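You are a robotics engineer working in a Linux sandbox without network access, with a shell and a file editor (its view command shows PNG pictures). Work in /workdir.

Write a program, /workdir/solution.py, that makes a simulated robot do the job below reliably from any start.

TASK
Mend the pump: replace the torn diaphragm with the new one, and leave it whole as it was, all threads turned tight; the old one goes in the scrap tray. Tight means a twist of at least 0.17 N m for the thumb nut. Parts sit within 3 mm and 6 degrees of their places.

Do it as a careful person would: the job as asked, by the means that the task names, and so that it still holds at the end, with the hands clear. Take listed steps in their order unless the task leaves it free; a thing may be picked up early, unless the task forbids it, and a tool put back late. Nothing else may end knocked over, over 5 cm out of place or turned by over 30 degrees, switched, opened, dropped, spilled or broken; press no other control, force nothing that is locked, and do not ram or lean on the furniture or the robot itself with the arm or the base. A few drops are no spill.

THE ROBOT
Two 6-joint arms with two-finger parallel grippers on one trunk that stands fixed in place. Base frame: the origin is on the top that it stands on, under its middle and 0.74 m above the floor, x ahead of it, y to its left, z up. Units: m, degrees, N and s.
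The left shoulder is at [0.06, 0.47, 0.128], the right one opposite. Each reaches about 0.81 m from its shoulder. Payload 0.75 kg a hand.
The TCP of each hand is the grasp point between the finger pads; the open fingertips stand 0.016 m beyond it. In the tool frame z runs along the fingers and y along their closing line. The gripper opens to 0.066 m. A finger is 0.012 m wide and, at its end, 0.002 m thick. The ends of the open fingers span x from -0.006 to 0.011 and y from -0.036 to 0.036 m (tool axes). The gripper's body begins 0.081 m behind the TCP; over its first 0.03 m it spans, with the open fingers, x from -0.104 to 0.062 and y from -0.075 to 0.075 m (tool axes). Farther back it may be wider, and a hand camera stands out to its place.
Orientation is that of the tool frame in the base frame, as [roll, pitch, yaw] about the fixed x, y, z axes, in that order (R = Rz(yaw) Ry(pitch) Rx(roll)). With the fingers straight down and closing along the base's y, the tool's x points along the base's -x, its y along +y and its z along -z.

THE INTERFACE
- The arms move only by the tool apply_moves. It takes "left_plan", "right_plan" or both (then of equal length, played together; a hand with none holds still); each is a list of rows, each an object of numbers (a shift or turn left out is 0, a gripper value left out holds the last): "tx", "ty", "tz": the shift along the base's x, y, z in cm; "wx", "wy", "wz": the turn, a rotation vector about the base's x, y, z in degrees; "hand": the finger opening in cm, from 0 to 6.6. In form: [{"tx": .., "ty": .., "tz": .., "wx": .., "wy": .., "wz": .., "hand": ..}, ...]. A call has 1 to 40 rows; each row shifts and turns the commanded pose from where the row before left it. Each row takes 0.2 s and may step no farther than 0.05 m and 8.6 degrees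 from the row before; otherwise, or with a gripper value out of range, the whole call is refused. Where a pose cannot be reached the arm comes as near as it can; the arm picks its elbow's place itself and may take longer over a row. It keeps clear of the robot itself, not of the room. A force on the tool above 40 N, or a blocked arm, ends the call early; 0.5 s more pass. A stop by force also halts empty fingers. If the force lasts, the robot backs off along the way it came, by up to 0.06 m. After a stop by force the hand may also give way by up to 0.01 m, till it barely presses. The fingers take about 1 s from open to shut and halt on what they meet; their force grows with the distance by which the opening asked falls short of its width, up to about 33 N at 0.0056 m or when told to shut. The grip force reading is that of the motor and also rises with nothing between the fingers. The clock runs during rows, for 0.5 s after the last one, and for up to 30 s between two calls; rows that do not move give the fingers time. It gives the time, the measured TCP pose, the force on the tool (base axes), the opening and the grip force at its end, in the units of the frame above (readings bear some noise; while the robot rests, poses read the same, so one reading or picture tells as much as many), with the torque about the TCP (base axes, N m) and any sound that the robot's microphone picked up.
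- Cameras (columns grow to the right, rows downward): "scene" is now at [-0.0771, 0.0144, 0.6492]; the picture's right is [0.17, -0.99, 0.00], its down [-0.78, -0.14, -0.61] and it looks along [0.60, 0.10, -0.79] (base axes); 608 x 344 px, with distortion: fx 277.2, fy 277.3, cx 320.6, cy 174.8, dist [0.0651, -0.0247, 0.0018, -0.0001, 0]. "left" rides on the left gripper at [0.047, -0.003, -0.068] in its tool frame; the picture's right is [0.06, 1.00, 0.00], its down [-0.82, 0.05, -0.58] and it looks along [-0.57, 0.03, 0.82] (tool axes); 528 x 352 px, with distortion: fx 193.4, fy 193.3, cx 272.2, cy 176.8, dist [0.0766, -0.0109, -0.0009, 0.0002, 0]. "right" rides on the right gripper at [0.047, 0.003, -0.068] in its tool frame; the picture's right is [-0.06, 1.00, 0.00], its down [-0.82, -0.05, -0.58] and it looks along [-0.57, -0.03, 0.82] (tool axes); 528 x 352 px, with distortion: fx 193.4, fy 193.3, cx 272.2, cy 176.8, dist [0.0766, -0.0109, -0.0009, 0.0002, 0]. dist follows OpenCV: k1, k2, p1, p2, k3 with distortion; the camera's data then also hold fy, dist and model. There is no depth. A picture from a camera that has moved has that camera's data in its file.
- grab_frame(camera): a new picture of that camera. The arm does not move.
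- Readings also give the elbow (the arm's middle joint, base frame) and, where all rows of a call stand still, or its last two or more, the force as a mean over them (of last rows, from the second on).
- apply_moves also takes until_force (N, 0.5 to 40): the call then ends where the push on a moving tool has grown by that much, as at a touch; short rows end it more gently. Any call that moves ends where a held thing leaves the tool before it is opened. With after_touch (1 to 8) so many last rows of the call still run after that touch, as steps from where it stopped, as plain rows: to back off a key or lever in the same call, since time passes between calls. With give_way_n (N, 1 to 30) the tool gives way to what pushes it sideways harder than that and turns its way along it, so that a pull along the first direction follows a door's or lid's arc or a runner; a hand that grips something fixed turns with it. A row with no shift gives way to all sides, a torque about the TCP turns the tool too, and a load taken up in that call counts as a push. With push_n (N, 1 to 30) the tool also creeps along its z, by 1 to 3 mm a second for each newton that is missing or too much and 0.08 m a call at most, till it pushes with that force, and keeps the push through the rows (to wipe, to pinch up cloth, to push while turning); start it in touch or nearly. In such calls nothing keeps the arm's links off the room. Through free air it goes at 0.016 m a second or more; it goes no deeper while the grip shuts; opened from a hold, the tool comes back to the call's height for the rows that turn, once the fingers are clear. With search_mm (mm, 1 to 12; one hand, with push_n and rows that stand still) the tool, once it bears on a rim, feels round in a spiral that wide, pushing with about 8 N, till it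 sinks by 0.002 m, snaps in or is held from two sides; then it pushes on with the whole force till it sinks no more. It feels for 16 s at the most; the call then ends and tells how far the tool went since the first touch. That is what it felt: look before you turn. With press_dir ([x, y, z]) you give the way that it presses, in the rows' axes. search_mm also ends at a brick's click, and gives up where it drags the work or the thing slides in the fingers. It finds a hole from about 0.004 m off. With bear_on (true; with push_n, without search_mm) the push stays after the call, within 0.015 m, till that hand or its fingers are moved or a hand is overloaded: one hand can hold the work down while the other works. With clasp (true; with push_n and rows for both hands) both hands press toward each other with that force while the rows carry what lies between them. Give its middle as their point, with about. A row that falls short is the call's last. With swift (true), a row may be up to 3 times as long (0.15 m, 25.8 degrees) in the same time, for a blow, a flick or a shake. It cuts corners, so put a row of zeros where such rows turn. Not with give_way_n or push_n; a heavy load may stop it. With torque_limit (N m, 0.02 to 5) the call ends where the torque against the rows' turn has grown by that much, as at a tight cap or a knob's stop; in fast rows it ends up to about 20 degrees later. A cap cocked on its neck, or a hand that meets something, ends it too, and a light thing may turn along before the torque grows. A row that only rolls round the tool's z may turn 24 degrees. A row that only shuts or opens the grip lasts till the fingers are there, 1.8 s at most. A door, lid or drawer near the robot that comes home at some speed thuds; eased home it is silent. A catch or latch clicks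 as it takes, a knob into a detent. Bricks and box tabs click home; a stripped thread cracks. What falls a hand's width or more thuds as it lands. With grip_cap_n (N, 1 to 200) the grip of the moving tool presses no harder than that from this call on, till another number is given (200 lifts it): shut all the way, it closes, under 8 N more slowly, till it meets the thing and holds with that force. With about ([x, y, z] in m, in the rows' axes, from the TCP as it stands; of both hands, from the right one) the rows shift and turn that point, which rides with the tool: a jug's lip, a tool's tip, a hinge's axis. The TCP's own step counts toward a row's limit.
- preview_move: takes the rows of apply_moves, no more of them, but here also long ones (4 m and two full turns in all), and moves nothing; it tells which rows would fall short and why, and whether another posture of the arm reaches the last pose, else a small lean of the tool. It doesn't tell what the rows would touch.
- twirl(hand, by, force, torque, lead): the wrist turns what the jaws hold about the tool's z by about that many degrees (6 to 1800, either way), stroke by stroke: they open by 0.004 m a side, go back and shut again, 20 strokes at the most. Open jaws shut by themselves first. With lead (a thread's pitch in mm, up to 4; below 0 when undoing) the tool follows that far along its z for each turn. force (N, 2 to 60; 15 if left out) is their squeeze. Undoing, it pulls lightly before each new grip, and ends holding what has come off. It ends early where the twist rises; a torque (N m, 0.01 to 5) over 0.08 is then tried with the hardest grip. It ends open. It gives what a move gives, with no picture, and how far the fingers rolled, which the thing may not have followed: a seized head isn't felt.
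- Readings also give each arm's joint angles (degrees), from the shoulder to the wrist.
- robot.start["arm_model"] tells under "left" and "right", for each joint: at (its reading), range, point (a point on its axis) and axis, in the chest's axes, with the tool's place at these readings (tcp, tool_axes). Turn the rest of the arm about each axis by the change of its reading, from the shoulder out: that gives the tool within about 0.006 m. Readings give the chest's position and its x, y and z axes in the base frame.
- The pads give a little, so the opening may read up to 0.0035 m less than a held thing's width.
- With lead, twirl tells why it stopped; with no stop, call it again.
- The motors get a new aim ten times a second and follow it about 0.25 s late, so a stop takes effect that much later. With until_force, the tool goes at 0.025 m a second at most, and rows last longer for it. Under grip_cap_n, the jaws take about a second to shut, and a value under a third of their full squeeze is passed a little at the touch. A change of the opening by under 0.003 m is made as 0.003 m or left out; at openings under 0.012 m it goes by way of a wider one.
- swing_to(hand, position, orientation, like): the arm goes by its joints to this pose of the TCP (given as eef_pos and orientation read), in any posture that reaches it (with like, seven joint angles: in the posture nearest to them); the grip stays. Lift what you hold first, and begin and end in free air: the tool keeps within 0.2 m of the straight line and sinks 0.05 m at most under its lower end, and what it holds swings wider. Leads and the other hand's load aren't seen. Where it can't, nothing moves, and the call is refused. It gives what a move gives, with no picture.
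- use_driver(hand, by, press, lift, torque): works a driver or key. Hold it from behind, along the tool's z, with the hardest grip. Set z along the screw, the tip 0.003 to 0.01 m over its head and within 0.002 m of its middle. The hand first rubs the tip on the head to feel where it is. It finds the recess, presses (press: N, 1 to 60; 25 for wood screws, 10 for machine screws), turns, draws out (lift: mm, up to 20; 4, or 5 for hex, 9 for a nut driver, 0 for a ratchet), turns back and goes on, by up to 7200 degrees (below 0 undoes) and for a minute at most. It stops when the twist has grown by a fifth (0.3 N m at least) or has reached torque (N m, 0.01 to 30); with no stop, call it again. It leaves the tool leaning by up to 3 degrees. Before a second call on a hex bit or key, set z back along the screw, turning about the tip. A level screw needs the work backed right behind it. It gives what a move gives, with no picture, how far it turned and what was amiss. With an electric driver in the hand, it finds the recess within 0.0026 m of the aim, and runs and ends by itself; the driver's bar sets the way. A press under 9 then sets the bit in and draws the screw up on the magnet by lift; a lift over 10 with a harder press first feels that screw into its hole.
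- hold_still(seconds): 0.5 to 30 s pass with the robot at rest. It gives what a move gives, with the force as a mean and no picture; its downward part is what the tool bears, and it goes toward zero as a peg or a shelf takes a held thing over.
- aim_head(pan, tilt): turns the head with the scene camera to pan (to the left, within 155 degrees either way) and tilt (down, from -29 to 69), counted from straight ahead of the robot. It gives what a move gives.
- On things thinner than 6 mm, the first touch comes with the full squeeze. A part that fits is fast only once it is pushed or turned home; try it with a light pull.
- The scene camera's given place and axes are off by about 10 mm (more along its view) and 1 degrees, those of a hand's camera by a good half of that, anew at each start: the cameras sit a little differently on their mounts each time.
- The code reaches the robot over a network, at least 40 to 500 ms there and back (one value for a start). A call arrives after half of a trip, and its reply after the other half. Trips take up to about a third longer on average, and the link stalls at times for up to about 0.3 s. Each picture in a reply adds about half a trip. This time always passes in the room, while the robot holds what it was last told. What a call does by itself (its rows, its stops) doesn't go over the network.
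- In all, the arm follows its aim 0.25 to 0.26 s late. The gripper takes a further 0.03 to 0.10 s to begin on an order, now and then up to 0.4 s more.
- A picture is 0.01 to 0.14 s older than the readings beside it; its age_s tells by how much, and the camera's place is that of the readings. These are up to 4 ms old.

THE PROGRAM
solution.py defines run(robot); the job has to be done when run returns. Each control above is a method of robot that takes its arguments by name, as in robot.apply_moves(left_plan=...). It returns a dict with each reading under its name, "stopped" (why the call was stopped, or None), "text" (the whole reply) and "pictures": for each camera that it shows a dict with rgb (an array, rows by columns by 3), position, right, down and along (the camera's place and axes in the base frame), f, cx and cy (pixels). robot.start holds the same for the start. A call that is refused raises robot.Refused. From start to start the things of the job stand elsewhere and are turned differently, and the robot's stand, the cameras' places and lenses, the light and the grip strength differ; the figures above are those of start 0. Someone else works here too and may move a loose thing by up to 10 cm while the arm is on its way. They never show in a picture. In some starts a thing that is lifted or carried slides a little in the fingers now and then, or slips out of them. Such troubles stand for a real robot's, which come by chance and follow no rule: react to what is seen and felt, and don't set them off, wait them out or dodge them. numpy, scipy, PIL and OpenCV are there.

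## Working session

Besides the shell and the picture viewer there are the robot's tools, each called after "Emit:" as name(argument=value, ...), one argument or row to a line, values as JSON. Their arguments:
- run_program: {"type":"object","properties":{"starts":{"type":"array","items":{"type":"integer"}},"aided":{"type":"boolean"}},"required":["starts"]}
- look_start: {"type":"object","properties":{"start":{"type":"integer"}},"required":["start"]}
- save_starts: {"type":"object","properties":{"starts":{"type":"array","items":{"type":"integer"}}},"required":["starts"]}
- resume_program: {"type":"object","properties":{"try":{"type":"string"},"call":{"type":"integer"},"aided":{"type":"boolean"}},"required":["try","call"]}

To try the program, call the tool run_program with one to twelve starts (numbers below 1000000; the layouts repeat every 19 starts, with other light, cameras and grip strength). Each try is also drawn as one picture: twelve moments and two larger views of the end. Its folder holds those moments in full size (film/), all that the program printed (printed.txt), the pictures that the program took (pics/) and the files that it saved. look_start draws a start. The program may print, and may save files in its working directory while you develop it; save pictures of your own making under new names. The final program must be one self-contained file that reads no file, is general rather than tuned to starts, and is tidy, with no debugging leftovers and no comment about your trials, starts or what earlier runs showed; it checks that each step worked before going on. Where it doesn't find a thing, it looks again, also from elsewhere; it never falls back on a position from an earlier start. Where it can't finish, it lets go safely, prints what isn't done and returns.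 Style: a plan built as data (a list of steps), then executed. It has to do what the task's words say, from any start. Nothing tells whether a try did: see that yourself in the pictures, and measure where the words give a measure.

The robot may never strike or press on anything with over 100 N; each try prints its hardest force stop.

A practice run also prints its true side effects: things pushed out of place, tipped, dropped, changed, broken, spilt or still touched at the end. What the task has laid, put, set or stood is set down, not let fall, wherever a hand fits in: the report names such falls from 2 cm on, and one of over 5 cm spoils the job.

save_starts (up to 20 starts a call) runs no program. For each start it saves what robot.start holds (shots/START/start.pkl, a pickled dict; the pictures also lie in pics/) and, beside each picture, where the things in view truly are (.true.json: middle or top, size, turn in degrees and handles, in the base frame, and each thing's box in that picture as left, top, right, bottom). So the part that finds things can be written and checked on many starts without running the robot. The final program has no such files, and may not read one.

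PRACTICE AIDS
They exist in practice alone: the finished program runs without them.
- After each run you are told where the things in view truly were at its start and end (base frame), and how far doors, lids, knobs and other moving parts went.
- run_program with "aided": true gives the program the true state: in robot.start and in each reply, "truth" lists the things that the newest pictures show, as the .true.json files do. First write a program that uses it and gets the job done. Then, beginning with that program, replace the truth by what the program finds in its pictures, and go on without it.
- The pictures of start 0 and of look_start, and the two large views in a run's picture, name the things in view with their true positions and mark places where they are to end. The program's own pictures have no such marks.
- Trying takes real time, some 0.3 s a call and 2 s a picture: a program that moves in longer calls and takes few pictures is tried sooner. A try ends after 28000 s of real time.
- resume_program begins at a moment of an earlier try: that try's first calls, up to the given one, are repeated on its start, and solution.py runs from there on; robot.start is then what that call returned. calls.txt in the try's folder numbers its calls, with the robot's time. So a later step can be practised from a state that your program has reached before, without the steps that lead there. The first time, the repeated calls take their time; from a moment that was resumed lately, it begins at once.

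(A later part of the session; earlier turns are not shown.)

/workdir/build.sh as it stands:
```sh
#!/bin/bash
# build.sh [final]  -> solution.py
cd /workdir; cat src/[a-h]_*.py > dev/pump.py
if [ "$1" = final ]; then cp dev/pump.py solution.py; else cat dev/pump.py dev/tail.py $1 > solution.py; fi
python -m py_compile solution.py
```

```bash
cd /workdir; sed -n 340,700p src/g_job.py; cat src/h_plan.py; cat dev/tail.py
```

```text
        tool = min((tool for tool, _, _ in self.grasps(arm, thing, thing.pose)),
                   key=lambda tool: np.linalg.norm(apart(tool, arm.pose)[3:]))
        self.descend(arm, tool, heights(kind, thing.pose).max())
        if not self.see_again(arm, thing):
            thing.laid = False
            raise Setback(f"the {thing.name} does not lie between the fingers")
        self.shut_on(arm, thing, thing.pose)
        arm.hold(thing, thing.pose)
        arm.move(shifted(arm.pose, UP * 0.04))
        arm.see_grip(arm.look())

    def take_off(self, thing):
        """Draw the head or the diaphragm up off the studs."""
        arm, kind = self.fitter, thing.kind
        holds = [grasp(kind, frame(thing.seat), yaw) for yaw in kind.grasps]
        hold = choose(arm, [(self.pump @ hold, 0, hold) for hold in holds], self.blocks(pump=False))
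        if hold is None:
            raise Setback(f"there is no room to take the {thing.name}")
        self.travel(arm, shifted(self.pump @ hold, UP * (STUD_TIP + 0.04 - hold[2, 3])))
        arm.fingers(kind.opening)
        self.see_pump(arm.look())
        self.descend(arm, self.pump @ hold, STUD_TIP)
        self.see_pump(arm.look())
        self.shut_on(arm, thing, self.pump @ frame(thing.seat))
        arm.hold(thing, self.pump @ frame(thing.seat))
        self.draw_off(arm)

    def draw_off(self, arm):
        arm.move(shifted(arm.pose, UP * (STUD_TIP + 0.018 - (arm.pose @ arm.grip)[2, 3])), 0.004, free=False)
        arm.see_grip(arm.look())

    def take(self, thing, first):
        """Get a thing into a hand from wherever it is. Returns that arm."""
        self.find(thing)
        if thing.seat is not None:
            (self.undo if thing.kind is NUT else self.take_off)(thing)
        elif not self.holder(thing):
            self.take_up(thing, first)
        return self.holder(thing)

    def fetch(self, thing, arm):
        """Get a thing squarely into this arm's fingers, by way of the bench if it needs both arms or righting."""
        for _ in range(6):
            if self.take(thing, arm) is arm and arm.holds_square:
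                return
            self.lay_down(self.holder(thing), arm)
        raise Setback(f"the {thing.name} could not be brought into the {arm.side} hand")

    def clear_places(self, arm, taker):
        """Yields places on the bare bench that both arms reach, the handiest first."""
        places, bare = self.free[:, :2], self.free[:, 2]
        for other in (self.tray, self.pump, *(thing.pose for thing in self.loose())):
            bare = np.minimum(bare, np.linalg.norm(places - other[:2, 3], axis=1) - 0.045)
        reach = {a: np.linalg.norm(places - a.chain.shoulder[:2], axis=1) for a in self.arms}
        farther = np.maximum(reach[arm], reach[taker])
        cost = np.linalg.norm(places - arm.pose[:2, 3], axis=1) * 0.5 + 4 * np.maximum(0.09 - bare, 0)
        cost += 3 * np.maximum(farther - 0.47, 0) + np.maximum(0.1 - places[:, 0], 0)
        cost += 0.15 * ramp(reach[self.other(arm)], 0.66, 0.56) * (taker is arm)
        usable = (bare > 0.045) & (farther < 0.575) & (reach[arm] > 0.24)
        while usable.any():
            place = places[usable][cost[usable].argmin()]
            yield np.r_[place, 0]
            usable &= np.linalg.norm(places - place, axis=1) > 0.019

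    def parking(self, arm, taker):
        """A pose for the load on the bench, as near to upright as the hand can bring it, that suits the taker too."""
        thing, kind, blocks = arm.load, arm.load.kind, self.blocks()
        tilts = [tilt + more for tilt in kind.tilts for more in (0, 6, 12, 18)]
        tilt = next((t for t in tilts if lean_of(pitched(t) @ inv(arm.grip) @ DOWNWARD) < MOST_LEAN), 0)
        for place in self.clear_places(arm, taker):
            options = [(lying(kind, place, yaw, tilt) @ inv(arm.grip), 0, yaw) for yaw in range(0, 360, 30)]
            while (yaw := choose(arm, options, blocks, least=0.012)) is not None:
                grasps = self.grasps(taker, thing, lying(kind, place, yaw, tilt_of(kind, pitched(tilt))))
                ideal = min(handicap for _, handicap, _ in grasps)
                if choose(taker, [g for g in grasps if g[1] < ideal + 0.009], blocks, least=0.012) is not None:
                    return lying(kind, place, yaw, tilt)
                options = [option for option in options if option[2] != yaw]
        raise Setback(f"there is no clear place for the {thing.name}")

    def set_down(self, arm, pose):
        """Lower the load from just above a pose till it bears, let go, and see how it lies."""
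        thing = arm.load
        arm.move(shifted(pose, UP * 0.012) @ inv(arm.grip))
        depth = 0.012 - arm.lower(shifted(pose, UP * -0.012) @ inv(arm.grip))
        if abs(depth) > (0.009 if arm.grip_seen else 0.02):
            raise Setback(f"the {thing.name} did not come to rest as expected")
        thing.place(frame((*(arm.pose @ arm.grip)[:2, 3], pose[2, 3]), pose[:3, :3]), laid=lean_of(pose) < 1,
                    astray=True)
        self.let_go(arm, 0.05)
        arm.calibration.expect("loose", thing.pose, 0.002, 0.005)
        self.see_again(arm, thing)
        thing.laid = not thing.astray and lean_of(thing.pose) < 10
        if thing.astray:
            raise Setback(f"the {thing.name} does not show where it was laid")

    def lay_down(self, arm, taker):
        """Lay an arm's load at a clear place on the bench."""
        pose = self.parking(arm, taker)
        self.travel(arm, shifted(pose, UP * 0.045) @ inv(arm.grip))
        if covered(arm.look_past_load(), "green", pose, 8) > 0.08:
            self.free[:, 2] = np.minimum(self.free[:, 2], np.linalg.norm(self.free[:, :2] - pose[:2, 3], axis=1) - 0.03)
            raise Setback("something lies at the chosen place")
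        if lean_of(pose @ inv(arm.grip) @ DOWNWARD) > MOST_LEAN + 4:
            raise Setback(f"the {arm.load.name} has swung in the fingers")
        self.set_down(arm, pose)

    def lay_aside(self, thing):
        """Take a part off the pump and lay it upright on the bench."""
        for _ in range(6):
            self.lay_down(self.take(thing, self.fitter), self.fitter)
            if thing.laid:
                return
        raise Setback(f"the {thing.name} could not be laid upright")

    def see_tray(self, arm):
        """Look at the tray from one side, where the load does not hide it."""
        stands = [fingers_down((*self.tray[:2, 3], 0.2), yaw) @ frame((-0.01, side, 0))
                  for yaw, side in product(range(0, 360, 30), (-0.16, 0.16))]
        stand = choose(arm, [(pose, 0.1 * span(pose, arm.pose), pose) for pose in stands], self.blocks())
        if stand is None:
            raise Setback("the tray is out of reach")
        self.travel(arm, stand)
        score, seen = search([arm.look_past_load()], TRAY_CUES, self.tray[:2, 3], 0.13, 0.002, range(0, 180, 3))[0]
        if score < 0.55:
            self.find_tray()
            raise Setback("the tray is not where it was")
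        moved, self.tray = span(seen, self.tray), seen
        if moved > 0.04:
            raise Setback("the tray has been moved")

    def scrap(self, thing):
        """Lay a thing in the middle of the tray."""
        nearest = min(self.arms, key=lambda arm: arm.reach_to(self.tray))
        arm = self.fitter if self.fitter.reach_to(self.tray) < 0.54 else nearest
        self.fetch(thing, arm)
        self.see_tray(arm)
        places = [self.tray @ upright((x, 0, TRAY_FLOOR), yaw) for x in (0, -0.015, 0.015) for yaw in (0, 90, 180, 270)]
        pose = choose(arm, [(p @ inv(arm.grip), span(p, self.tray) * 0.5, p) for p in places], self.blocks())
        if pose is None:
            raise Setback("the tray is out of reach")
        self.travel(arm, shifted(pose, UP * 0.05) @ inv(arm.grip))
        if covered(arm.look_past_load(), "red", pose, 11) > 0.05:
            raise Setback("the tray is not under the hand")
        self.set_down(arm, pose)
        view = thing.views[-1]
        view.hide(thing.kind.shape, inv(view.place) @ thing.pose)
        if not thing.laid or covered(view, "red", thing.pose, 10) > 0.1:
            raise Setback(f"the {thing.name} does not lie in the tray")

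    def fit(self, thing):
        """Put a part over the studs and carry it down to its seat, a nut to the start of its thread."""
        self.find(thing)
        if thing.seat is not None:
            return
        arm, seat = self.fitter, thing.home + UP * THREAD_LENGTH * (thing.kind is NUT)
        self.fetch(thing, arm)
        if (place := self.seating(thing, arm.grip)) is None:
            self.lay_down(arm, arm)
            raise Setback(f"there is no room to fit the {thing.name} as it is held")

        def tool(height, aside=(0, 0)):
            return self.pump @ shifted(place, (*aside, height - place[2, 3])) @ inv(arm.grip)

        self.travel(arm, tool(STUD_TIP + 0.02))
        height = STUD_TIP + 0.02
        for aside in PROBES:
            if height < STUD_TIP - 0.005:
                arm.move(tool(height + 0.002, aside), free=False)
            else:
                arm.move(tool(max(height, STUD_TIP + 0.004), aside), 0.004, free=False)
                self.line_up(lambda: tool(STUD_TIP + 0.004, aside))
            arm.lower(tool(seat[2] - 0.004, aside))
            arm.see_grip(arm.look())
            if (height := (inv(self.pump) @ arm.pose @ arm.grip)[2, 3]) < seat[2] + 0.003:
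                break
        else:
            raise Setback(f"the {thing.name} does not go down to its seat")
        thing.place(seat=seat)
        self.let_go(arm, STUD_TIP + 0.04 - arm.pose[2, 3])
        self.check_seat(thing)

    def line_up(self, aim):
        """Bring the load over the studs, by pictures that show both."""
        arm = self.fitter
        for _ in range(3):
            view = arm.look()
            slid = arm.see_grip(view)
            if not arm.holds_square:
                raise Setback(f"the {arm.load.name} does not sit well in the fingers")
            self.see_pump(view, 0.7)
            near = np.linalg.norm(apart(aim(), arm.pose)[:3]) < 0.003
            if not near:
                arm.move(aim(), 0.005)
            arm.settle(aim())
            if near and slid < 0.0008:
                return

    # ---- the nuts

    def on_nut(self, nut, roll, offset=0.0):
        """The tool's pose round a nut at a roll of the wrist, with the nut this far along the pads."""
        place = carry(self.pump, np.r_[nut.home[:2], NUT_GRASP_HEIGHT])
        yaw = self.fitter.chain.bearing(place) + roll - yaw_of(self.pump)
        return frame(place, self.pump[:3, :3]) @ fingers_down((0, 0, 0), yaw) @ frame((-offset, 0, 0))

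    def stroke_ends(self, nut):
        """The widest range of rolls over which the hand on a nut keeps clear."""
        blocks = self.blocks(pump=False)
        runs = groupby(range(-140, 141, 10), lambda r: room(self.fitter, [self.on_nut(nut, r)], blocks, 0.035) > 0.004)
        widest = max((list(rolls) for clear, rolls in runs if clear), key=len, default=[])
        if len(widest) < 8:
            raise Setback(f"there is no room to turn the {nut.name}")
        return widest[0], widest[-1]

    def reach_nut(self, nut, roll, offset=0.0):
        """Bring the open fingers round a nut on its stud, at a roll of the wrist."""
        arm = self.fitter
        if span(arm.pose, self.on_nut(nut, roll)) > 0.008 or arm.pose[2, 3] > NUT_GRASP_HEIGHT + 0.01:
            self.travel(arm, shifted(self.on_nut(nut, roll, offset), UP * 0.03))
            arm.fingers(NUT.opening)
            self.see_pump(arm.look())
            self.descend(arm, self.on_nut(nut, roll, offset), nut.seat[2] + NUT_TOP)
        else:
            arm.roll(roll - arm.rolled)
            arm.settle(self.on_nut(nut, arm.rolled, offset), 0.0006, 0.0018)

    def grip_nut(self, nut, force):
        self.shut_on(self.fitter, nut, self.pump @ frame(nut.seat), force)

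    def stroke(self, nut, start, end, force, push=0.0, **options):
        """Turn a nut from one roll of the wrist to another. False if a torque limit ended it."""
        arm = self.fitter
        self.reach_nut(nut, start)
        self.grip_nut(nut, force)
        if push:
            arm.move(shifted(arm.pose, UP * -push), free=False)
        return arm.roll(end - start, **options)

    def undo(self, nut):
        """Break a nut loose, spin it up the stud and lift it off."""
        arm = self.fitter
        low, high = self.stroke_ends(nut)
        self.reach_nut(nut, (low + high) / 2 - 20, PAD_MIDDLE)
        self.grip_nut(nut, FULL_FORCE)
        for _ in range(4):
            arm.roll(10)
        if abs(arm.torque) > 0.14:
            raise Setback(f"the {nut.name} does not come loose")
        turns, risen = (high - low) / 360, (nut.seat[2] - nut.home[2]) / THREAD_LENGTH * THREAD_TURNS
        for _ in range(int(2 * THREAD_TURNS / turns)):
            arm.fingers(NUT_CLEARED)
            self.stroke(nut, low, high, CARRY_FORCE)
            risen += turns
            nut.seat = nut.home + UP * THREAD_LENGTH * min(risen / THREAD_TURNS, 1)
            if risen > THREAD_TURNS + 0.6 and self.comes_off(nut):
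                return
        raise Setback(f"the {nut.name} does not come off")

    def comes_off(self, nut):
        """Try a light pull on a nut, and go on lifting if it follows."""
        arm, start = self.fitter, self.fitter.pose
        arm.move(shifted(start, UP * 0.005), 0.002, free=False)
        risen = arm.pose[2, 3] - start[2, 3]
        if risen > 0.0025:
            arm.hold(nut, self.pump @ frame(nut.seat + UP * risen))
            self.draw_off(arm)
        return risen > 0.0025

    def run_down(self, nut):
        """Spin a nut down, with a light push, till it bears on the head; where it binds sooner, back it off."""
        self.fit(nut)
        arm = self.fitter
        low, high = self.stroke_ends(nut)
        for left in reversed(range(int((THREAD_TURNS + 4) * 360 / (high - low)))):
            free = self.stroke(nut, high, low, SPIN_FORCE, push=0.0015, torque_limit=0.07)
            arm.fingers(NUT_CLEARED)
            if not (free and left):
                self.check_seat(nut)
                if nut.seat[2] < nut.home[2] + THREAD_LENGTH / 2:
                    arm.move(shifted(arm.pose, UP * 0.035))
                    return
            if not free:
                self.stroke(nut, (low + high) / 2, high, CARRY_FORCE)
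                arm.fingers(NUT_CLEARED)
        raise Setback(f"the {nut.name} does not run down")

    def tighten(self, nut):
        """Turn a nut in small steps till the twist, less the wrist's own friction, is well past tight."""
        if nut.seat is None:
            self.run_down(nut)
        arm, best = self.fitter, 0

        def felt():
            arm.roll(-2)
            return arm.torque

        low, high = self.stroke_ends(nut)
        self.reach_nut(nut, (low + high) / 2 + 35, PAD_MIDDLE)
        friction, twists = max(np.mean([felt() for _ in range(3)]), 0.03), [0]
        self.grip_nut(nut, FULL_FORCE)
        while best < AIMED_TWIST and len(twists) < 30:
            twists.append(felt() - friction)
            best = max(best, min(twists[-2:]))
        arm.fingers(NUT.opening)
        if best < TIGHT:
            self.run_down(nut)
            raise Setback(f"the {nut.name} is not tight yet")
        arm.move(shifted(arm.pose, UP * 0.035))
        self.check_seat(nut)

    # ---- when something goes wrong

    def recover(self):
        """Take the hands straight up out of contact, opening those that hold nothing."""
        for arm in self.arms:
            if arm not in self.resting and self.pump is not None:
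                if not arm.load:
                    arm.fingers(DIAPHRAGM.opening if arm.gap > 0.045 else NUT.opening)
                on_pump = span(arm.pose, self.pump) < 0.05 and arm.pose[2, 3] > 0.1
                rise = (STUD_TIP + 0.05 if on_pump else 0.065) - arm.pose[2, 3]
                if rise > 0:
                    arm.move(shifted(arm.pose, UP * rise), 0.004, free=False)

    def empty_hands(self):
        for arm in self.arms:
            if arm.load:
                self.lay_down(arm, arm)


# ---------------------------------------------------------------- the plan

Step = namedtuple("Step", "words action arguments", defaults=[()])
ATTEMPTS = 9


def make_plan(job):
    first, second = job.nuts
    return [
        Step("find the leaflet, to keep clear of it", job.find_leaflet),
        Step("find the pump and the tray", job.survey),
        Step("measure the pump", job.measure_pump),
        Step("find the new diaphragm", job.find, [job.new]),
        Step("take the first nut off", job.lay_aside, [first]),
        Step("take the second nut off", job.lay_aside, [second]),
        Step("take the head off", job.lay_aside, [job.head]),
        Step("put the torn diaphragm in the scrap tray", job.scrap, [job.torn]),
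        Step("fit the new diaphragm", job.fit, [job.new]),
        Step("put the head back", job.fit, [job.head]),
        Step("put the first nut on and run it down", job.run_down, [first]),
        Step("put the second nut on and run it down", job.run_down, [second]),
        Step("tighten the first nut", job.tighten, [first]),
        Step("tighten the second nut", job.tighten, [second]),
        Step("take the hands clear", job.rest_both),
    ]


def carry_out(job, step, troubled=False):
    """Do a step, going at it again after each setback. True if it worked."""
    for _ in range(ATTEMPTS):
        try:
            if troubled:
                job.recover()
            step.action(*step.arguments)
            return True
        except (Setback, job.robot.Refused, np.linalg.LinAlgError) as trouble:
            print(f"{step.words}: {trouble}")
            troubled = True
    return False


def run(robot):
    job = Job(robot)
    plan = make_plan(job)
    for index, step in enumerate(plan):
        if not carry_out(job, step):
            for last in (Step("set down what is held", job.empty_hands), plan[-1]):
                carry_out(job, last, troubled=True)
            print("Not done:", "; ".join(left.words for left in plan[index:]))
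            return
    print("The pump is mended.")

# ---- development only
import pickle as _pickle, time as _time, functools as _ft, os as _os
np.set_printoptions(precision=1, suppress=True, linewidth=220)
_T={}; _LOG=[]; _OUT=[]; _FITS=[]
_MM=np.r_[[1e3]*3,[57.3]*3]
def _say(*a): _OUT.append('%4d '%len(_LOG)+' '.join(str(x) for x in a))
class _Rec:
    def __init__(s,robot): s._r=robot; s.start=robot.start; s.Refused=robot.Refused
    def __getattr__(s,name):
        def call(**kw):
            t=_time.time()
            try: r=getattr(s._r,name)(**kw); _T[name]=_T.get(name,0)+_time.time()-t
            except s.Refused as e:
                _LOG.append((name,kw,str(e))); raise
            _LOG.append((name,kw,r))
            if r.get('stopped'): _say('   STOPPED',name,r['stopped'])
            extra=[l for l in r['text'].split('\n') if 'sound' in l.lower() or 'heard' in l.lower()]
            if extra: _say('   SOUND',extra)
            return r
        return call
def _wrap(cls,name,after=None,before=None):
    f=getattr(cls,name) if cls else globals()[name]
    @_ft.wraps(f)
    def g(*a,**k):
        if before: before(*a,**k)
        r=f(*a,**k)
        if after: after(r,*a,**k)
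        return r
    setattr(cls,name,g) if cls else globals().__setitem__(name,g)
def _nm(x): return getattr(x,'name',None) or getattr(x,'side',None) or ''
def _p(P): return 'None' if P is None else '%s y%.1f l%.1f'%(P[:3,3]*1e3,yaw_of(P),lean_of(P))
def _F(arm):
    r=_LOG[-1][2]; return 'F%s'%np.array(r[arm.side+'_force'])
def _truth(name):
    for n,k,r in _LOG[::-1]:
        if n=='grab_frame': return [(t['centre'],t['yaw'],t['tilt']) for t in r.get('truth') or [] if t['name']==name]
for _n in 'take_up take_off fetch lay_down scrap fit undo run_down tighten sight measure_pump survey recover set_down check_seat shut_on see_tray'.split():
    _wrap(Job,_n,before=lambda s,*a,_n=_n,**k:_say('>',_n,*[_nm(x) for x in a if _nm(x)]))
_wrap(Job,'find',before=lambda s,t:t.astray and _say('> find',t.name,_p(t.pose)))
def _m(r,view,shape,guess,spread,*a,**k):
    _say('      fit#%d q%.2f'%(len(_FITS),r.quality),untwist(inv(guess)@r.pose)*_MM); _FITS.append((view,shape,r,a[0] if a else ()) if _os.environ.get('REPLAY') else None)
_wrap(None,'measure',_m)
_wrap(None,'search',lambda r,*a,**k:_say('      search',*['%.2f %s'%(s,_p(P)) for s,P in r[:2]]))
_wrap(None,'covered',lambda r,v,c,*a:_say('    covered',c,'%.3f'%r))
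_wrap(None,'likeliest_lie',lambda r,v,p:_say('      lie',len(v),_p(r)))
_wrap(None,'best_route',lambda r,arm,*a:_say('    route',arm.side,r and [(arm.chain.pose(q)[:3,3]*1e3).round() for q in r]))
_wrap(Arm,'settle',lambda r,a,P,*x:_say('    settle',apart(a.pose,P)*_MM))
_wrap(Arm,'lower',lambda r,a,P:_say('    lower',apart(a.pose,P)*_MM,_F(a)))
_wrap(Arm,'roll',lambda r,a,by,**k:_say('    roll %.0f'%a.rolled,'Mz',_LOG[-1][2][a.side+'_torque'][2],_F(a),'gap',a.gap,r) if a.gap<0.03 else None)
_wrap(Arm,'see_grip',lambda r,a,v:_say('    grip',untwist(a.grip@DOWNWARD)*_MM,'gap',a.gap,'square',a.holds_square,'world',_p(a.pose@a.grip)))
_wrap(Job,'track',lambda r,s,a,t,v,**k:_say('    track',t.name,r and _p(t.pose),r and [round(float(t.kind.mark(v,r.pose@upright((0,0,0),k))),2) for k in t.kind.alike]))
_wrap(Job,'see_seated',lambda r,s,t,v:_say('    seated',t.name,r,None if t.seat is None else t.seat*1e3))
_wrap(Job,'measure_pump',lambda r,s:_say('    pump',_p(s.pump),np.degrees(s.fitter.calibration.state[:6]),s.fitter.calibration.state[6:12]*_MM))
import copy as _copy
_SNAPS={}; _JOB=[]; _AK=('command','way','grip','grip_seen','finger_quality')
def _snap(job):
    return _copy.deepcopy(dict(arms=[dict(cal={k:getattr(a.calibration,k) for k in ('state','spread','anchors','nominal_mount')},fr=vars(a.friction),load=a.load and a.load.name,
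        **{k:getattr(a,k) for k in _AK+('joints','gap')},resting=a in job.resting) for a in job.arms],
        things=[{k:v for k,v in vars(t).items() if k not in ('kind','views')} for t in job.things],fitter=job.fitter and job.fitter.side,**{k:getattr(job,k) for k in ('pump','tray','leaflet')}))
def _restore(job,s,live=False):
    s=_copy.deepcopy(s)
    for t,d in zip(job.things,s['things']): vars(t).update(d); t.views=[]
    job.resting.clear()
    for a,d in zip(job.arms,s['arms']):
        vars(a.calibration).update(d['cal']); vars(a.friction).update(d['fr']); a.load=next((t for t in job.things if t.name==d['load']),None)
        for k in _AK+(() if live else ('joints','gap')): setattr(a,k,d.get(k))
        if d['resting']: job.resting.add(a)
    job.fitter=next((a for a in job.arms if a.side==s['fitter']),None)
    for k in ('pump','tray','leaflet'): setattr(job,k,s[k])
_wrap(Job,'__init__',lambda r,s,*a:_JOB.append(s))
_wrap(Arm,'look',lambda r,a:_SNAPS.__setitem__(('look',len(_LOG)),_snap(_JOB[-1])))
_wrap(None,'carry_out',before=lambda job,step,**k:(_say('STEP',step.words),_SNAPS.__setitem__(('step',len(_LOG)),_snap(job))))
_print=print
def print(*a,**k): _say('!!',*a); _print('[%d]'%len(_LOG),*a,**k)
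_run=run
def run(robot):
    t=_time.time()
    try: _run(_Rec(robot))
    finally:
        if not _os.environ.get('REPLAY'):
            open('trace.txt','w').write('\n'.join(_OUT)+'\n'); _pickle.dump((robot.start,_LOG),open('rec.pkl','wb')); _pickle.dump((_SNAPS,_JOB[-1].free),open('snaps.pkl','wb'))
        _print('calls',len(_LOG),'real %.0f s'%(_time.time()-t),{k:round(v) for k,v in _T.items()},'cpu %.0f'%_time.process_time())
```

```bash
cd /workdir; ls runs | tail -20; for d in runs/031*; do echo "== $d"; grep -n '!!' $d/trace.txt; done; ls runs/031_start8
```

```text
029_start1
029_start7
030_start0
030_start1
030_start13
030_start17
030_start23
030_start3
031_start0
031_start11
031_start14
031_start16
031_start17
031_start18
031_start2
031_start23
031_start3
031_start5
031_start7
031_start8
== runs/031_start0
452: 653 !! The pump is mended.
== runs/031_start11
470: 703 !! The pump is mended.
== runs/031_start14
467: 758 !! The pump is mended.
== runs/031_start16
488: 755 !! The pump is mended.
== runs/031_start17
443: 729 !! The pump is mended.
== runs/031_start18
475: 705 !! The pump is mended.
== runs/031_start2
472: 760 !! The pump is mended.
== runs/031_start23
205: 313 !! put the torn diaphragm in the scrap tray: the torn diaphragm slipped out of the fingers
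533: 774 !! The pump is mended.
== runs/031_start3
525: 827 !! The pump is mended.
== runs/031_start5
298: 389 !! put the head back: the head does not lie as it did
521: 707 !! The pump is mended.
== runs/031_start7
211: 318 !! put the torn diaphragm in the scrap tray: the torn diaphragm does not lie as it did
512: 730 !! The pump is mended.
== runs/031_start8
86: 121 !! take the first nut off: the first nut slipped out of the fingers
336: 429 !! put the head back: the head does not lie as it did
591: 818 !! tighten the second nut: the second nut is not tight yet
639: 876 !! tighten the second nut: the second nut is not tight yet
661: 905 !! The pump is mended.
calls.txt
film
film.png
pics
printed.txt
rec.pkl
snaps.pkl
solution.py
trace.txt
```

```bash
cd /workdir; awk '/STEP tighten the first/{f=1} f' runs/031_start8/trace.txt | cut -c1-170 | grep -v 'settle\|route' | head -220
```

```text
 730 STEP tighten the first nut
 730 > tighten first nut
 735       fit#97 q0.78 [ 0.3 -0.1 -0.2  0.  -0.  -0. ]
 743     lower [-0.6  0.5 -0.4 -0.2 -0.1 -0.1] F[-0.5 -2.1  2.5]
 746 > shut_on left first nut
 748     roll 28 Mz 0.06 F[ 0.3 -0.4  0.3] gap 0.0223 True
 749     roll 26 Mz 0.08 F[-0.5 -0.6  0.3] gap 0.0221 True
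 750     roll 24 Mz 0.14 F[0.2 0.4 0.1] gap 0.0218 True
 751     roll 22 Mz 0.18 F[-0.7 -0.4 -0.3] gap 0.0218 True
 752     roll 20 Mz 0.18 F[ 0.1 -0.1 -0.8] gap 0.0218 True
 753     roll 18 Mz 0.18 F[-0.1  1.4 -0.4] gap 0.0218 True
 754     roll 16 Mz 0.22 F[ 0.5  0.9 -1. ] gap 0.0218 True
 755     roll 15 Mz 0.23 F[-0.6 -0.7 -0.1] gap 0.0218 True
 756     roll 12 Mz 0.26 F[-0.4  1.6  0.2] gap 0.0218 True
 757     roll 10 Mz 0.32 F[-0.1  0.4  0. ] gap 0.0218 True
 758     roll 9 Mz 0.31 F[-0.2  0.1  0.1] gap 0.0218 True
 760 > check_seat first nut
 761       fit#98 q0.84 [-0.1 -0.4 -0.2 -0.  -0.  -0. ]
 761       fit#99 q0.77 [-0.2 -0.2 -2.3  0.  -0.2  0. ]
 761     seated first nut True [-18.5 -18.5 138.2]
 761 STEP tighten the second nut
 761 > tighten second nut
 765       fit#100 q0.75 [-0.2 -0.7  0.1 -0.1  0.  -0. ]
 774     lower [0.1 0.4 0.4 0.2 0.1 0.1] F[-0.1  0.9  0.4]
 777 > shut_on left second nut
 779     roll 26 Mz 0.05 F[-0.1 -0.3  0.8] gap 0.0227 True
 780     roll 24 Mz 0.03 F[-1.7  3.3 -1. ] gap 0.0227 True
 781     roll 23 Mz 0.0 F[-1.8  3.8 -0.1] gap 0.0227 True
 782     roll 20 Mz 0.04 F[-1.   3.2 -0.3] gap 0.0227 True
 783     roll 19 Mz 0.02 F[-0.3  0.7  5.6] gap 0.0227 True
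 784     roll 16 Mz 0.07 F[-1.1 -1.8 -0.6] gap 0.0227 True
 785     roll 15 Mz 0.04 F[-0.2 -0.8  0.4] gap 0.0227 True
 786     roll 13 Mz 0.05 F[-0.1 -0.7  0.3] gap 0.0227 True
 787     roll 10 Mz 0.0 F[-2.   1.1 -0.2] gap 0.0227 True
 788     roll 9 Mz 0.05 F[-0.2 -1.   0.1] gap 0.0227 True
 789     roll 7 Mz 0.04 F[ 0.9 -1.6 -0.6] gap 0.0227 True
 790     roll 5 Mz 0.03 F[-1.3 -0.2 -0.1] gap 0.0227 True
 791     roll 2 Mz -0.01 F[-1.1 -0.9  0.1] gap 0.0227 True
 792     roll 0 Mz 0.03 F[-1.5 -1.1  0.2] gap 0.0227 True
 793     roll -2 Mz 0.0 F[-0.9 -0.5 -0.3] gap 0.0227 True
 794     roll -3 Mz 0.05 F[-0.8 -0.1 -0.1] gap 0.0227 True
 795     roll -5 Mz 0.02 F[-0.3  0.5  0.5] gap 0.0227 True
 796     roll -7 Mz 0.04 F[-1.3 -0.5  0.3] gap 0.0227 True
 797     roll -10 Mz 0.03 F[-0.2  0.8 -0.4] gap 0.0227 True
 798     roll -12 Mz 0.01 F[-0.6 -0.1  0.3] gap 0.0227 True
 799     roll -13 Mz 0.03 F[-0.7  0.9 -0.1] gap 0.0227 True
 800     roll -16 Mz 0.01 F[-1.5  1.  -0.8] gap 0.0227 True
 801     roll -17 Mz 0.04 F[-0.1 -0.5 -0.1] gap 0.0227 True
 802     roll -20 Mz 0.05 F[-1.2  2.2 -0.2] gap 0.0227 True
 803     roll -22 Mz 0.04 F[-2.3  1.2  0.2] gap 0.0227 True
 804     roll -23 Mz 0.06 F[-1.6  0.9 -0.2] gap 0.0227 True
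 805     roll -25 Mz 0.01 F[-1.2  1.4 -0.7] gap 0.0227 True
 806     roll -27 Mz 0.04 F[-1.7  0.5  0.4] gap 0.0227 True
 807     roll -29 Mz 0.04 F[-1.4  0.6 -0.1] gap 0.0227 True
 808 > run_down second nut
 808 > fit second nut
 811 > shut_on left second nut
 814    STOPPED apply_moves stopped in row 7 (left hand): the torque grew by the amount asked; the commanded pose is now the measured one
 814     roll 35 Mz 0.0 F[-0.9 -1.4  1.1] gap 0.0225 False
 816 > check_seat second nut
 817       fit#101 q0.76 [-0.2 -0.7  0.4 -0.1  0.  -0. ]
 817       fit#102 q0.86 [ 0.1 -0.2 -1.1 -0.1 -0.  -0. ]
 817     seated second nut True [ 18.5  18.5 139.4]
 818 !! tighten the second nut: the second nut is not tight yet
 818 > recover
 820 > tighten second nut
 823       fit#103 q0.70 [-0.3 -0.6  0.1 -0.   0.  -0. ]
 832     lower [-0.3  0.   0.6 -0.  -0.1  0.2] F[ 0.4 -1.   2.8]
 835 > shut_on left second nut
 837     roll 27 Mz 0.06 F[ 0.3 -1.7  0. ] gap 0.0223 True
 838     roll 25 Mz 0.02 F[-0.7  0.7 -1.3] gap 0.0223 True
 839     roll 23 Mz 0.04 F[-0.7  0.4 -0.5] gap 0.0223 True
 840     roll 21 Mz 0.04 F[-0.7 -3.7  0.3] gap 0.0223 True
 841     roll 19 Mz 0.03 F[ 0.8 -4.8 -0.1] gap 0.0223 True
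 842     roll 17 Mz 0.02 F[ 0.5  0.5 -0.5] gap 0.0223 True
 843     roll 15 Mz 0.06 F[ 0.3 -3.9 -0.2] gap 0.0223 True
 844     roll 13 Mz 0.07 F[-0.1 -3.5  1.2] gap 0.0223 True
 845     roll 11 Mz 0.01 F[ 0.5 -3.9  0.1] gap 0.0223 True
 846     roll 9 Mz 0.03 F[ 1.6 -3.   0. ] gap 0.0223 True
 847     roll 7 Mz 0.02 F[-0.7 -3.4 -0.4] gap 0.0223 True
 848     roll 5 Mz 0.02 F[ 0.1  0.9 -0.2] gap 0.0223 True
 849     roll 3 Mz 0.05 F[-0.9  1.2 -2.8] gap 0.0223 True
 850     roll 1 Mz 0.03 F[-1.9 -0.1 -3. ] gap 0.0223 True
 851     roll -1 Mz 0.01 F[ 0.3 -1.9  0.1] gap 0.0223 True
 852     roll -3 Mz -0.02 F[-0.6 -1.3 -1.2] gap 0.0223 True
 853     roll -5 Mz 0.04 F[-0.8  1.  -0.1] gap 0.0223 True
 854     roll -7 Mz 0.05 F[-1.3  0.4 -1.3] gap 0.0223 True
 855     roll -9 Mz 0.05 F[-0.2  0.6 -2.4] gap 0.0223 True
 856     roll -11 Mz 0.02 F[-0.7  1.6 -0.5] gap 0.0223 True
 857     roll -13 Mz 0.01 F[-1.1 -1.   0.9] gap 0.0223 True
 858     roll -15 Mz 0.05 F[-0.5  1.2  0.2] gap 0.0223 True
 859     roll -17 Mz 0.01 F[-1.7 -0.2  0.4] gap 0.0223 True
 860     roll -19 Mz 0.03 F[-1.2  1.4 -0.7] gap 0.0223 True
 861     roll -21 Mz 0.05 F[-0.8  1.1 -0.3] gap 0.0223 True
 862     roll -23 Mz 0.03 F[-1.  -4.1  4.6] gap 0.0223 True
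 863     roll -25 Mz 0.04 F[-1.3 -1.9  0.2] gap 0.0223 True
 864     roll -27 Mz 0.05 F[-1.1 -1.8 -1. ] gap 0.0223 True
 865     roll -29 Mz 0.03 F[-1.4 -1.4  1. ] gap 0.0223 True
 866 > run_down second nut
 866 > fit second nut
 869 > shut_on left second nut
 872    STOPPED apply_moves stopped in row 11 (left hand): the torque grew by the amount asked; the commanded pose is now the measured one
 872     roll -71 Mz -0.07 F[-0.3 -2.2  2.7] gap 0.0227 False
 874 > check_seat second nut
 875       fit#104 q0.75 [-0.3  0.   0.4  0.   0.   0. ]
 875       fit#105 q0.97 [-0.1  0.1 -2.   0.1  0.3  0. ]
 875     seated second nut True [ 18.5  18.5 138.5]
 876 !! tighten the second nut: the second nut is not tight yet
 876 > recover
 878 > tighten second nut
 882       fit#106 q0.70 [-0.3 -0.3  0.1 -0.1  0.  -0. ]
 889     lower [ 0.1 -0.1 -1.6  0.1 -0.1  0.1] F[-0.1 -1.3  1.9]
 892 > shut_on left second nut
 894     roll 27 Mz 0.16 F[ 0.1 -0.1 -0.8] gap 0.0225 True
 895     roll 25 Mz 0.19 F[ 0.4 -2.5  0.5] gap 0.0225 True
 896     roll 23 Mz 0.19 F[ 0.1 -1.6  0. ] gap 0.0225 True
 897     roll 22 Mz 0.22 F[-1.2  3.3  0.7] gap 0.0225 True
 898     roll 20 Mz 0.22 F[-0.8  2.4 -3.3] gap 0.0225 True
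 899     roll 18 Mz 0.29 F[ 0.  -0.7  0.2] gap 0.0225 True
 900     roll 16 Mz 0.28 F[-1.5 -0.6  0.8] gap 0.0225 True
 902 > check_seat second nut
 903       fit#107 q0.76 [-0.2 -0.4 -0.1 -0.1  0.  -0. ]
 903       fit#108 q0.85 [-0.1  0.2 -2.6 -0.3 -0.   0. ]
 903     seated second nut True [ 18.5  18.5 138. ]
 903 STEP take the hands clear
 905 !! The pump is mended.
```

```bash
cd /workdir; awk '/STEP put the second nut/{f=1} /STEP tighten the first/{f=0} f' runs/031_start8/trace.txt | cut -c1-170 | grep -v 'settle\|route' | head -120; for d in runs/031*; do echo "== $d"; grep 'seated.*nut' $d/trace.txt | awk '{printf "%s:%s %s | ", $1,$3,$NF}'; echo; done
```

```text
 606 STEP put the second nut on and run it down
 606 > run_down second nut
 606 > fit second nut
 606 > fetch second nut left
 606 > take_up second nut left
 606 > sight left second nut
 609       search 1.01 [249.4 178.7   0. ] y0.0 l0.0 0.10 [147.4 129.2   0. ] y0.0 l0.0
 609       fit#81 q0.85 [ 0.2  1.1 -0.1 -0.   0.   0. ]
 609     track second nut [249.5 179.8  -0. ] y0.0 l0.0 [1.0]
 612       fit#82 q0.95 [-0.1  0.1 -0.2  0.   0.   0. ]
 612     track second nut [249.4 179.9  -0. ] y-0.0 l0.0 [1.0]
 621     lower [-0.  -0.6 -0.4 -0.  -0.1  0.1] F[ 1.  -0.6  1.6]
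 622       fit#83 q0.86 [ 0.2 -0.3  0.4  0.   0.  -0. ]
 622     track second nut [249.6 179.7   0.1] y-0.0 l0.0 [1.0]
 622 > shut_on left second nut
 625       fit#84 q1.00 [ 0.2  0.   0.4 -0.   0.2  0. ]
 625     grip [ 2.2  0.  18.8  0.   0.3 -0. ] gap 0.0231 square True world [248.2 180.5  39.2] y-59.9 l0.3
 630       fit#85 q1.00 [-0.1  0.   0.2  0.   0.  -0. ]
 630     grip [ 2.3  0.1 18.6  0.   0.3 -0. ] gap 0.0231 square True world [133.3  21.3 168. ] y-75.9 l0.1
 630       fit#86 q0.84 [-0.6  0.1  0.1  0.   0.   0. ]
 638       fit#87 q0.95 [-0.  -0.   0.1  0.  -0.  -0. ]
 638     grip [ 2.3  0.  18.5  0.   0.3 -0. ] gap 0.0231 square True world [132.7  18.9 152.7] y-75.5 l0.3
 638       fit#88 q0.87 [-0.1  0.   0.3  0.   0.   0. ]
 644     lower [ 0.2 -1.3  4.7 -0.6 -0.1  0.1] F[ 0.2  0.2 15.6]
 645       fit#89 q0.88 [-1.2  0.  -0.6 -0.  -0.   0. ]
 645     grip [ 3.5  0.1 19.1  0.   0.3 -0. ] gap 0.0223 square True world [132.8  19.4 142.6] y-75.4 l0.8
 647 > check_seat second nut
 648       fit#90 q0.89 [-0.3  0.1 -0.1  0.   0.   0. ]
 648       fit#91 q0.88 [-0.   0.2  1.6 -0.4 -0.  -0. ]
 648     seated second nut True [ 18.5  18.5 142.1]
 653       fit#92 q0.90 [ 0.   0.1 -0.1  0.1 -0.   0. ]
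 660     lower [-0.4  0.3  0.9  0.1  0.   0.1] F[ 1.3 -0.9  2.7]
 660 > shut_on left second nut
 663    STOPPED apply_moves stopped in row 10 (left hand): the torque grew by the amount asked; the commanded pose is now the measured one
 663     roll -63 Mz -0.08 F[ 0.2 -0.6  4.5] gap 0.0225 False
 665 > check_seat second nut
 666       fit#93 q0.82 [ 0.1 -0.2  0.6 -0.   0.  -0. ]
 666       fit#94 q0.97 [ 0.1 -0.2  2.3  0.1  0.5 -0. ]
 666     seated second nut True [ 18.5  18.5 142.8]
 668 > shut_on left second nut
 670     roll 138 Mz -0.05 F[ 0.3 -1.5  0.6] gap 0.0231 True
 678 > shut_on left second nut
 681     roll -141 Mz 0.04 F[-0.8  0.3  5.2] gap 0.0231 True
 689 > shut_on left second nut
 692     roll -141 Mz 0.07 F[ 0.3 -0.3  7.5] gap 0.0225 True
 695 > shut_on left second nut
 698     roll -141 Mz 0.0 F[-0.7  0.   0.8] gap 0.0229 True
 701 > shut_on left second nut
 704     roll -140 Mz 0.0 F[0.2 0.3 0.3] gap 0.0233 True
 709 > shut_on left second nut
 712     roll -141 Mz 0.01 F[ 0.6 -4.2  0.8] gap 0.0225 True
 716 > shut_on left second nut
 719     roll -141 Mz 0.04 F[ 0.6 -1.6  4.1] gap 0.0229 True
 723 > shut_on left second nut
 726    STOPPED apply_moves stopped in row 2 (left hand): the torque grew by the amount asked; the commanded pose is now the measured one
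 726     roll 133 Mz 0.01 F[-0.4  1.8  4.2] gap 0.0233 False
 728 > check_seat second nut
 729       fit#95 q0.58 [ 0.  -0.3 -0.3  0.   0.1  0. ]
 729       fit#96 q0.97 [ 0.2 -0.3 -1.2  0.1 -0.2  0. ]
 729     seated second nut True [ 18.5  18.5 139.3]
== runs/031_start0
410:first 142.2] | 477:first 138.3] | 526:second 142.2] | 587:second 138.8] | 610:first ] | 651:second 138.2] | 
== runs/031_start11
476:first 142.7] | 555:first 138.7] | 591:second 142.6] | 656:second 138.1] | 679:first ] | 702:second 138.2] | 
== runs/031_start14
498:first 142.6] | 576:first 138.7] | 624:second ] | 701:second 138.6] | 729:first ] | 756:second ] | 
== runs/031_start16
481:first 142.7] | 561:first 138.1] | 613:second 142.7] | 689:second 138.3] | 715:first ] | 754:second 138.7] | 
== runs/031_start17
462:first 142.3] | 542:first 138.2] | 588:second 142.5] | 669:second 138.3] | 696:first ] | 728:second 138.4] | 
== runs/031_start18
466:first 142.5] | 536:first 138.9] | 586:second 142.8] | 652:second 138.9] | 678:first ] | 703:second ] | 
== runs/031_start2
507:first 142.3] | 584:first 138.3] | 621:second 142.2] | 695:second 138.4] | 730:first ] | 759:second ] | 
== runs/031_start23
540:first ] | 602:first 138.4] | 650:second 142.3] | 721:second 138.3] | 743:first ] | 772:second ] | 
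== runs/031_start3
546:first ] | 624:first 138.6] | 664:second 142.9] | 682:second 142.7] | 771:second 138.5] | 800:first 138.3] | 825:second 138.2] | 
== runs/031_start5
471:first 142.2] | 534:first 138.3] | 578:second 142.5] | 645:second 138.3] | 676:first ] | 705:second 138.8] | 
== runs/031_start7
491:first 142.4] | 559:first 138.3] | 594:second 142.4] | 680:second 138.5] | 704:first ] | 728:second ] | 
== runs/031_start8
531:first 142.9] | 605:first 138.4] | 648:second 142.1] | 666:second 142.8] | 729:second 139.3] | 761:first 138.2] | 817:second 139.4] | 875:second 138.5] | 903:second ] | 
```

```bash
cd /workdir; for d in runs/031*; do echo "== $d"; awk '/STEP tighten/{f=1; printf "\n"} f && /roll/{printf "%s ", $5}' $d/trace.txt; echo; done; cat runs/031_start8/printed.txt
```

```text
== runs/031_start0

0.25 0.31 0.29 
0.04 0.05 0.06 0.09 0.11 0.13 0.16 0.17 0.17 0.19 0.24 0.23 0.21 0.21 0.15 0.12 0.05 0.14 0.21 0.23 0.28 0.3 
== runs/031_start11

0.34 0.34 
0.23 0.26 0.32 0.3 
== runs/031_start14

0.16 0.21 0.22 0.26 0.3 0.32 
0.1 0.21 0.21 0.24 0.27 0.3 0.31 
== runs/031_start16

0.17 0.2 0.22 0.24 0.28 0.31 
0.06 0.07 0.05 0.08 0.08 0.12 0.15 0.08 0.05 0.08 0.15 0.16 0.17 0.17 0.2 0.25 0.26 0.28 0.33 
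== runs/031_start17

0.23 0.24 0.27 0.3 0.33 
0.0 0.14 0.19 0.21 0.22 0.26 0.25 0.32 0.33 
== runs/031_start18

0.27 0.23 0.28 0.34 
0.25 0.25 0.22 0.29 0.33 
== runs/031_start2

0.19 0.18 0.26 0.29 0.27 0.32 0.31 
0.21 0.25 0.21 0.25 0.27 0.28 0.33 
== runs/031_start23

0.28 0.29 
0.13 0.18 0.18 0.24 0.24 0.3 0.25 0.3 0.35 
== runs/031_start3

0.16 0.21 0.19 0.26 0.27 0.31 0.34 
0.21 0.29 0.29 
== runs/031_start5

0.15 0.08 0.09 0.18 0.19 0.21 0.24 0.22 0.28 0.3 
0.2 0.17 0.18 0.13 0.08 0.17 0.24 0.21 0.28 0.28 
== runs/031_start7

0.15 0.2 0.26 0.34 0.31 
0.18 0.21 0.26 0.3 0.26 0.3 0.34 
== runs/031_start8

0.06 0.08 0.14 0.18 0.18 0.18 0.22 0.23 0.26 0.32 0.31 
0.05 0.03 0.0 0.04 0.02 0.07 0.04 0.05 0.0 0.05 0.04 0.03 -0.01 0.03 0.0 0.05 0.02 0.04 0.03 0.01 0.03 0.01 0.04 0.05 0.04 0.06 0.01 0.04 0.04 0.0 0.06 0.02 0.04 0.04 0.03 0.02 0.06 0.07 0.01 0.03 0.02 0.02 0.05 0.03 0.01 -0.02 0.04 0.05 0.05 0.02 0.01 0.05 0.01 0.03 0.05 0.03 0.04 0.05 0.03 -0.07 0.16 0.19 0.19 0.22 0.22 0.29 0.28 
[121] take the first nut off: the first nut slipped out of the fingers
[429] put the head back: the head does not lie as it did
[818] tighten the second nut: the second nut is not tight yet
[876] tighten the second nut: the second nut is not tight yet
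[905] The pump is mended.
calls 905 real 1064 s {'aim_head': 9, 'grab_frame': 69, 'swing_to': 9, 'apply_moves': 936} cpu 34
```

```bash
cd /workdir; ./build.sh; df -h . | tail -1; du -sh runs
```

```text
/dev/vda        252G  4.2G   77G   6% /
2.2G	runs
```

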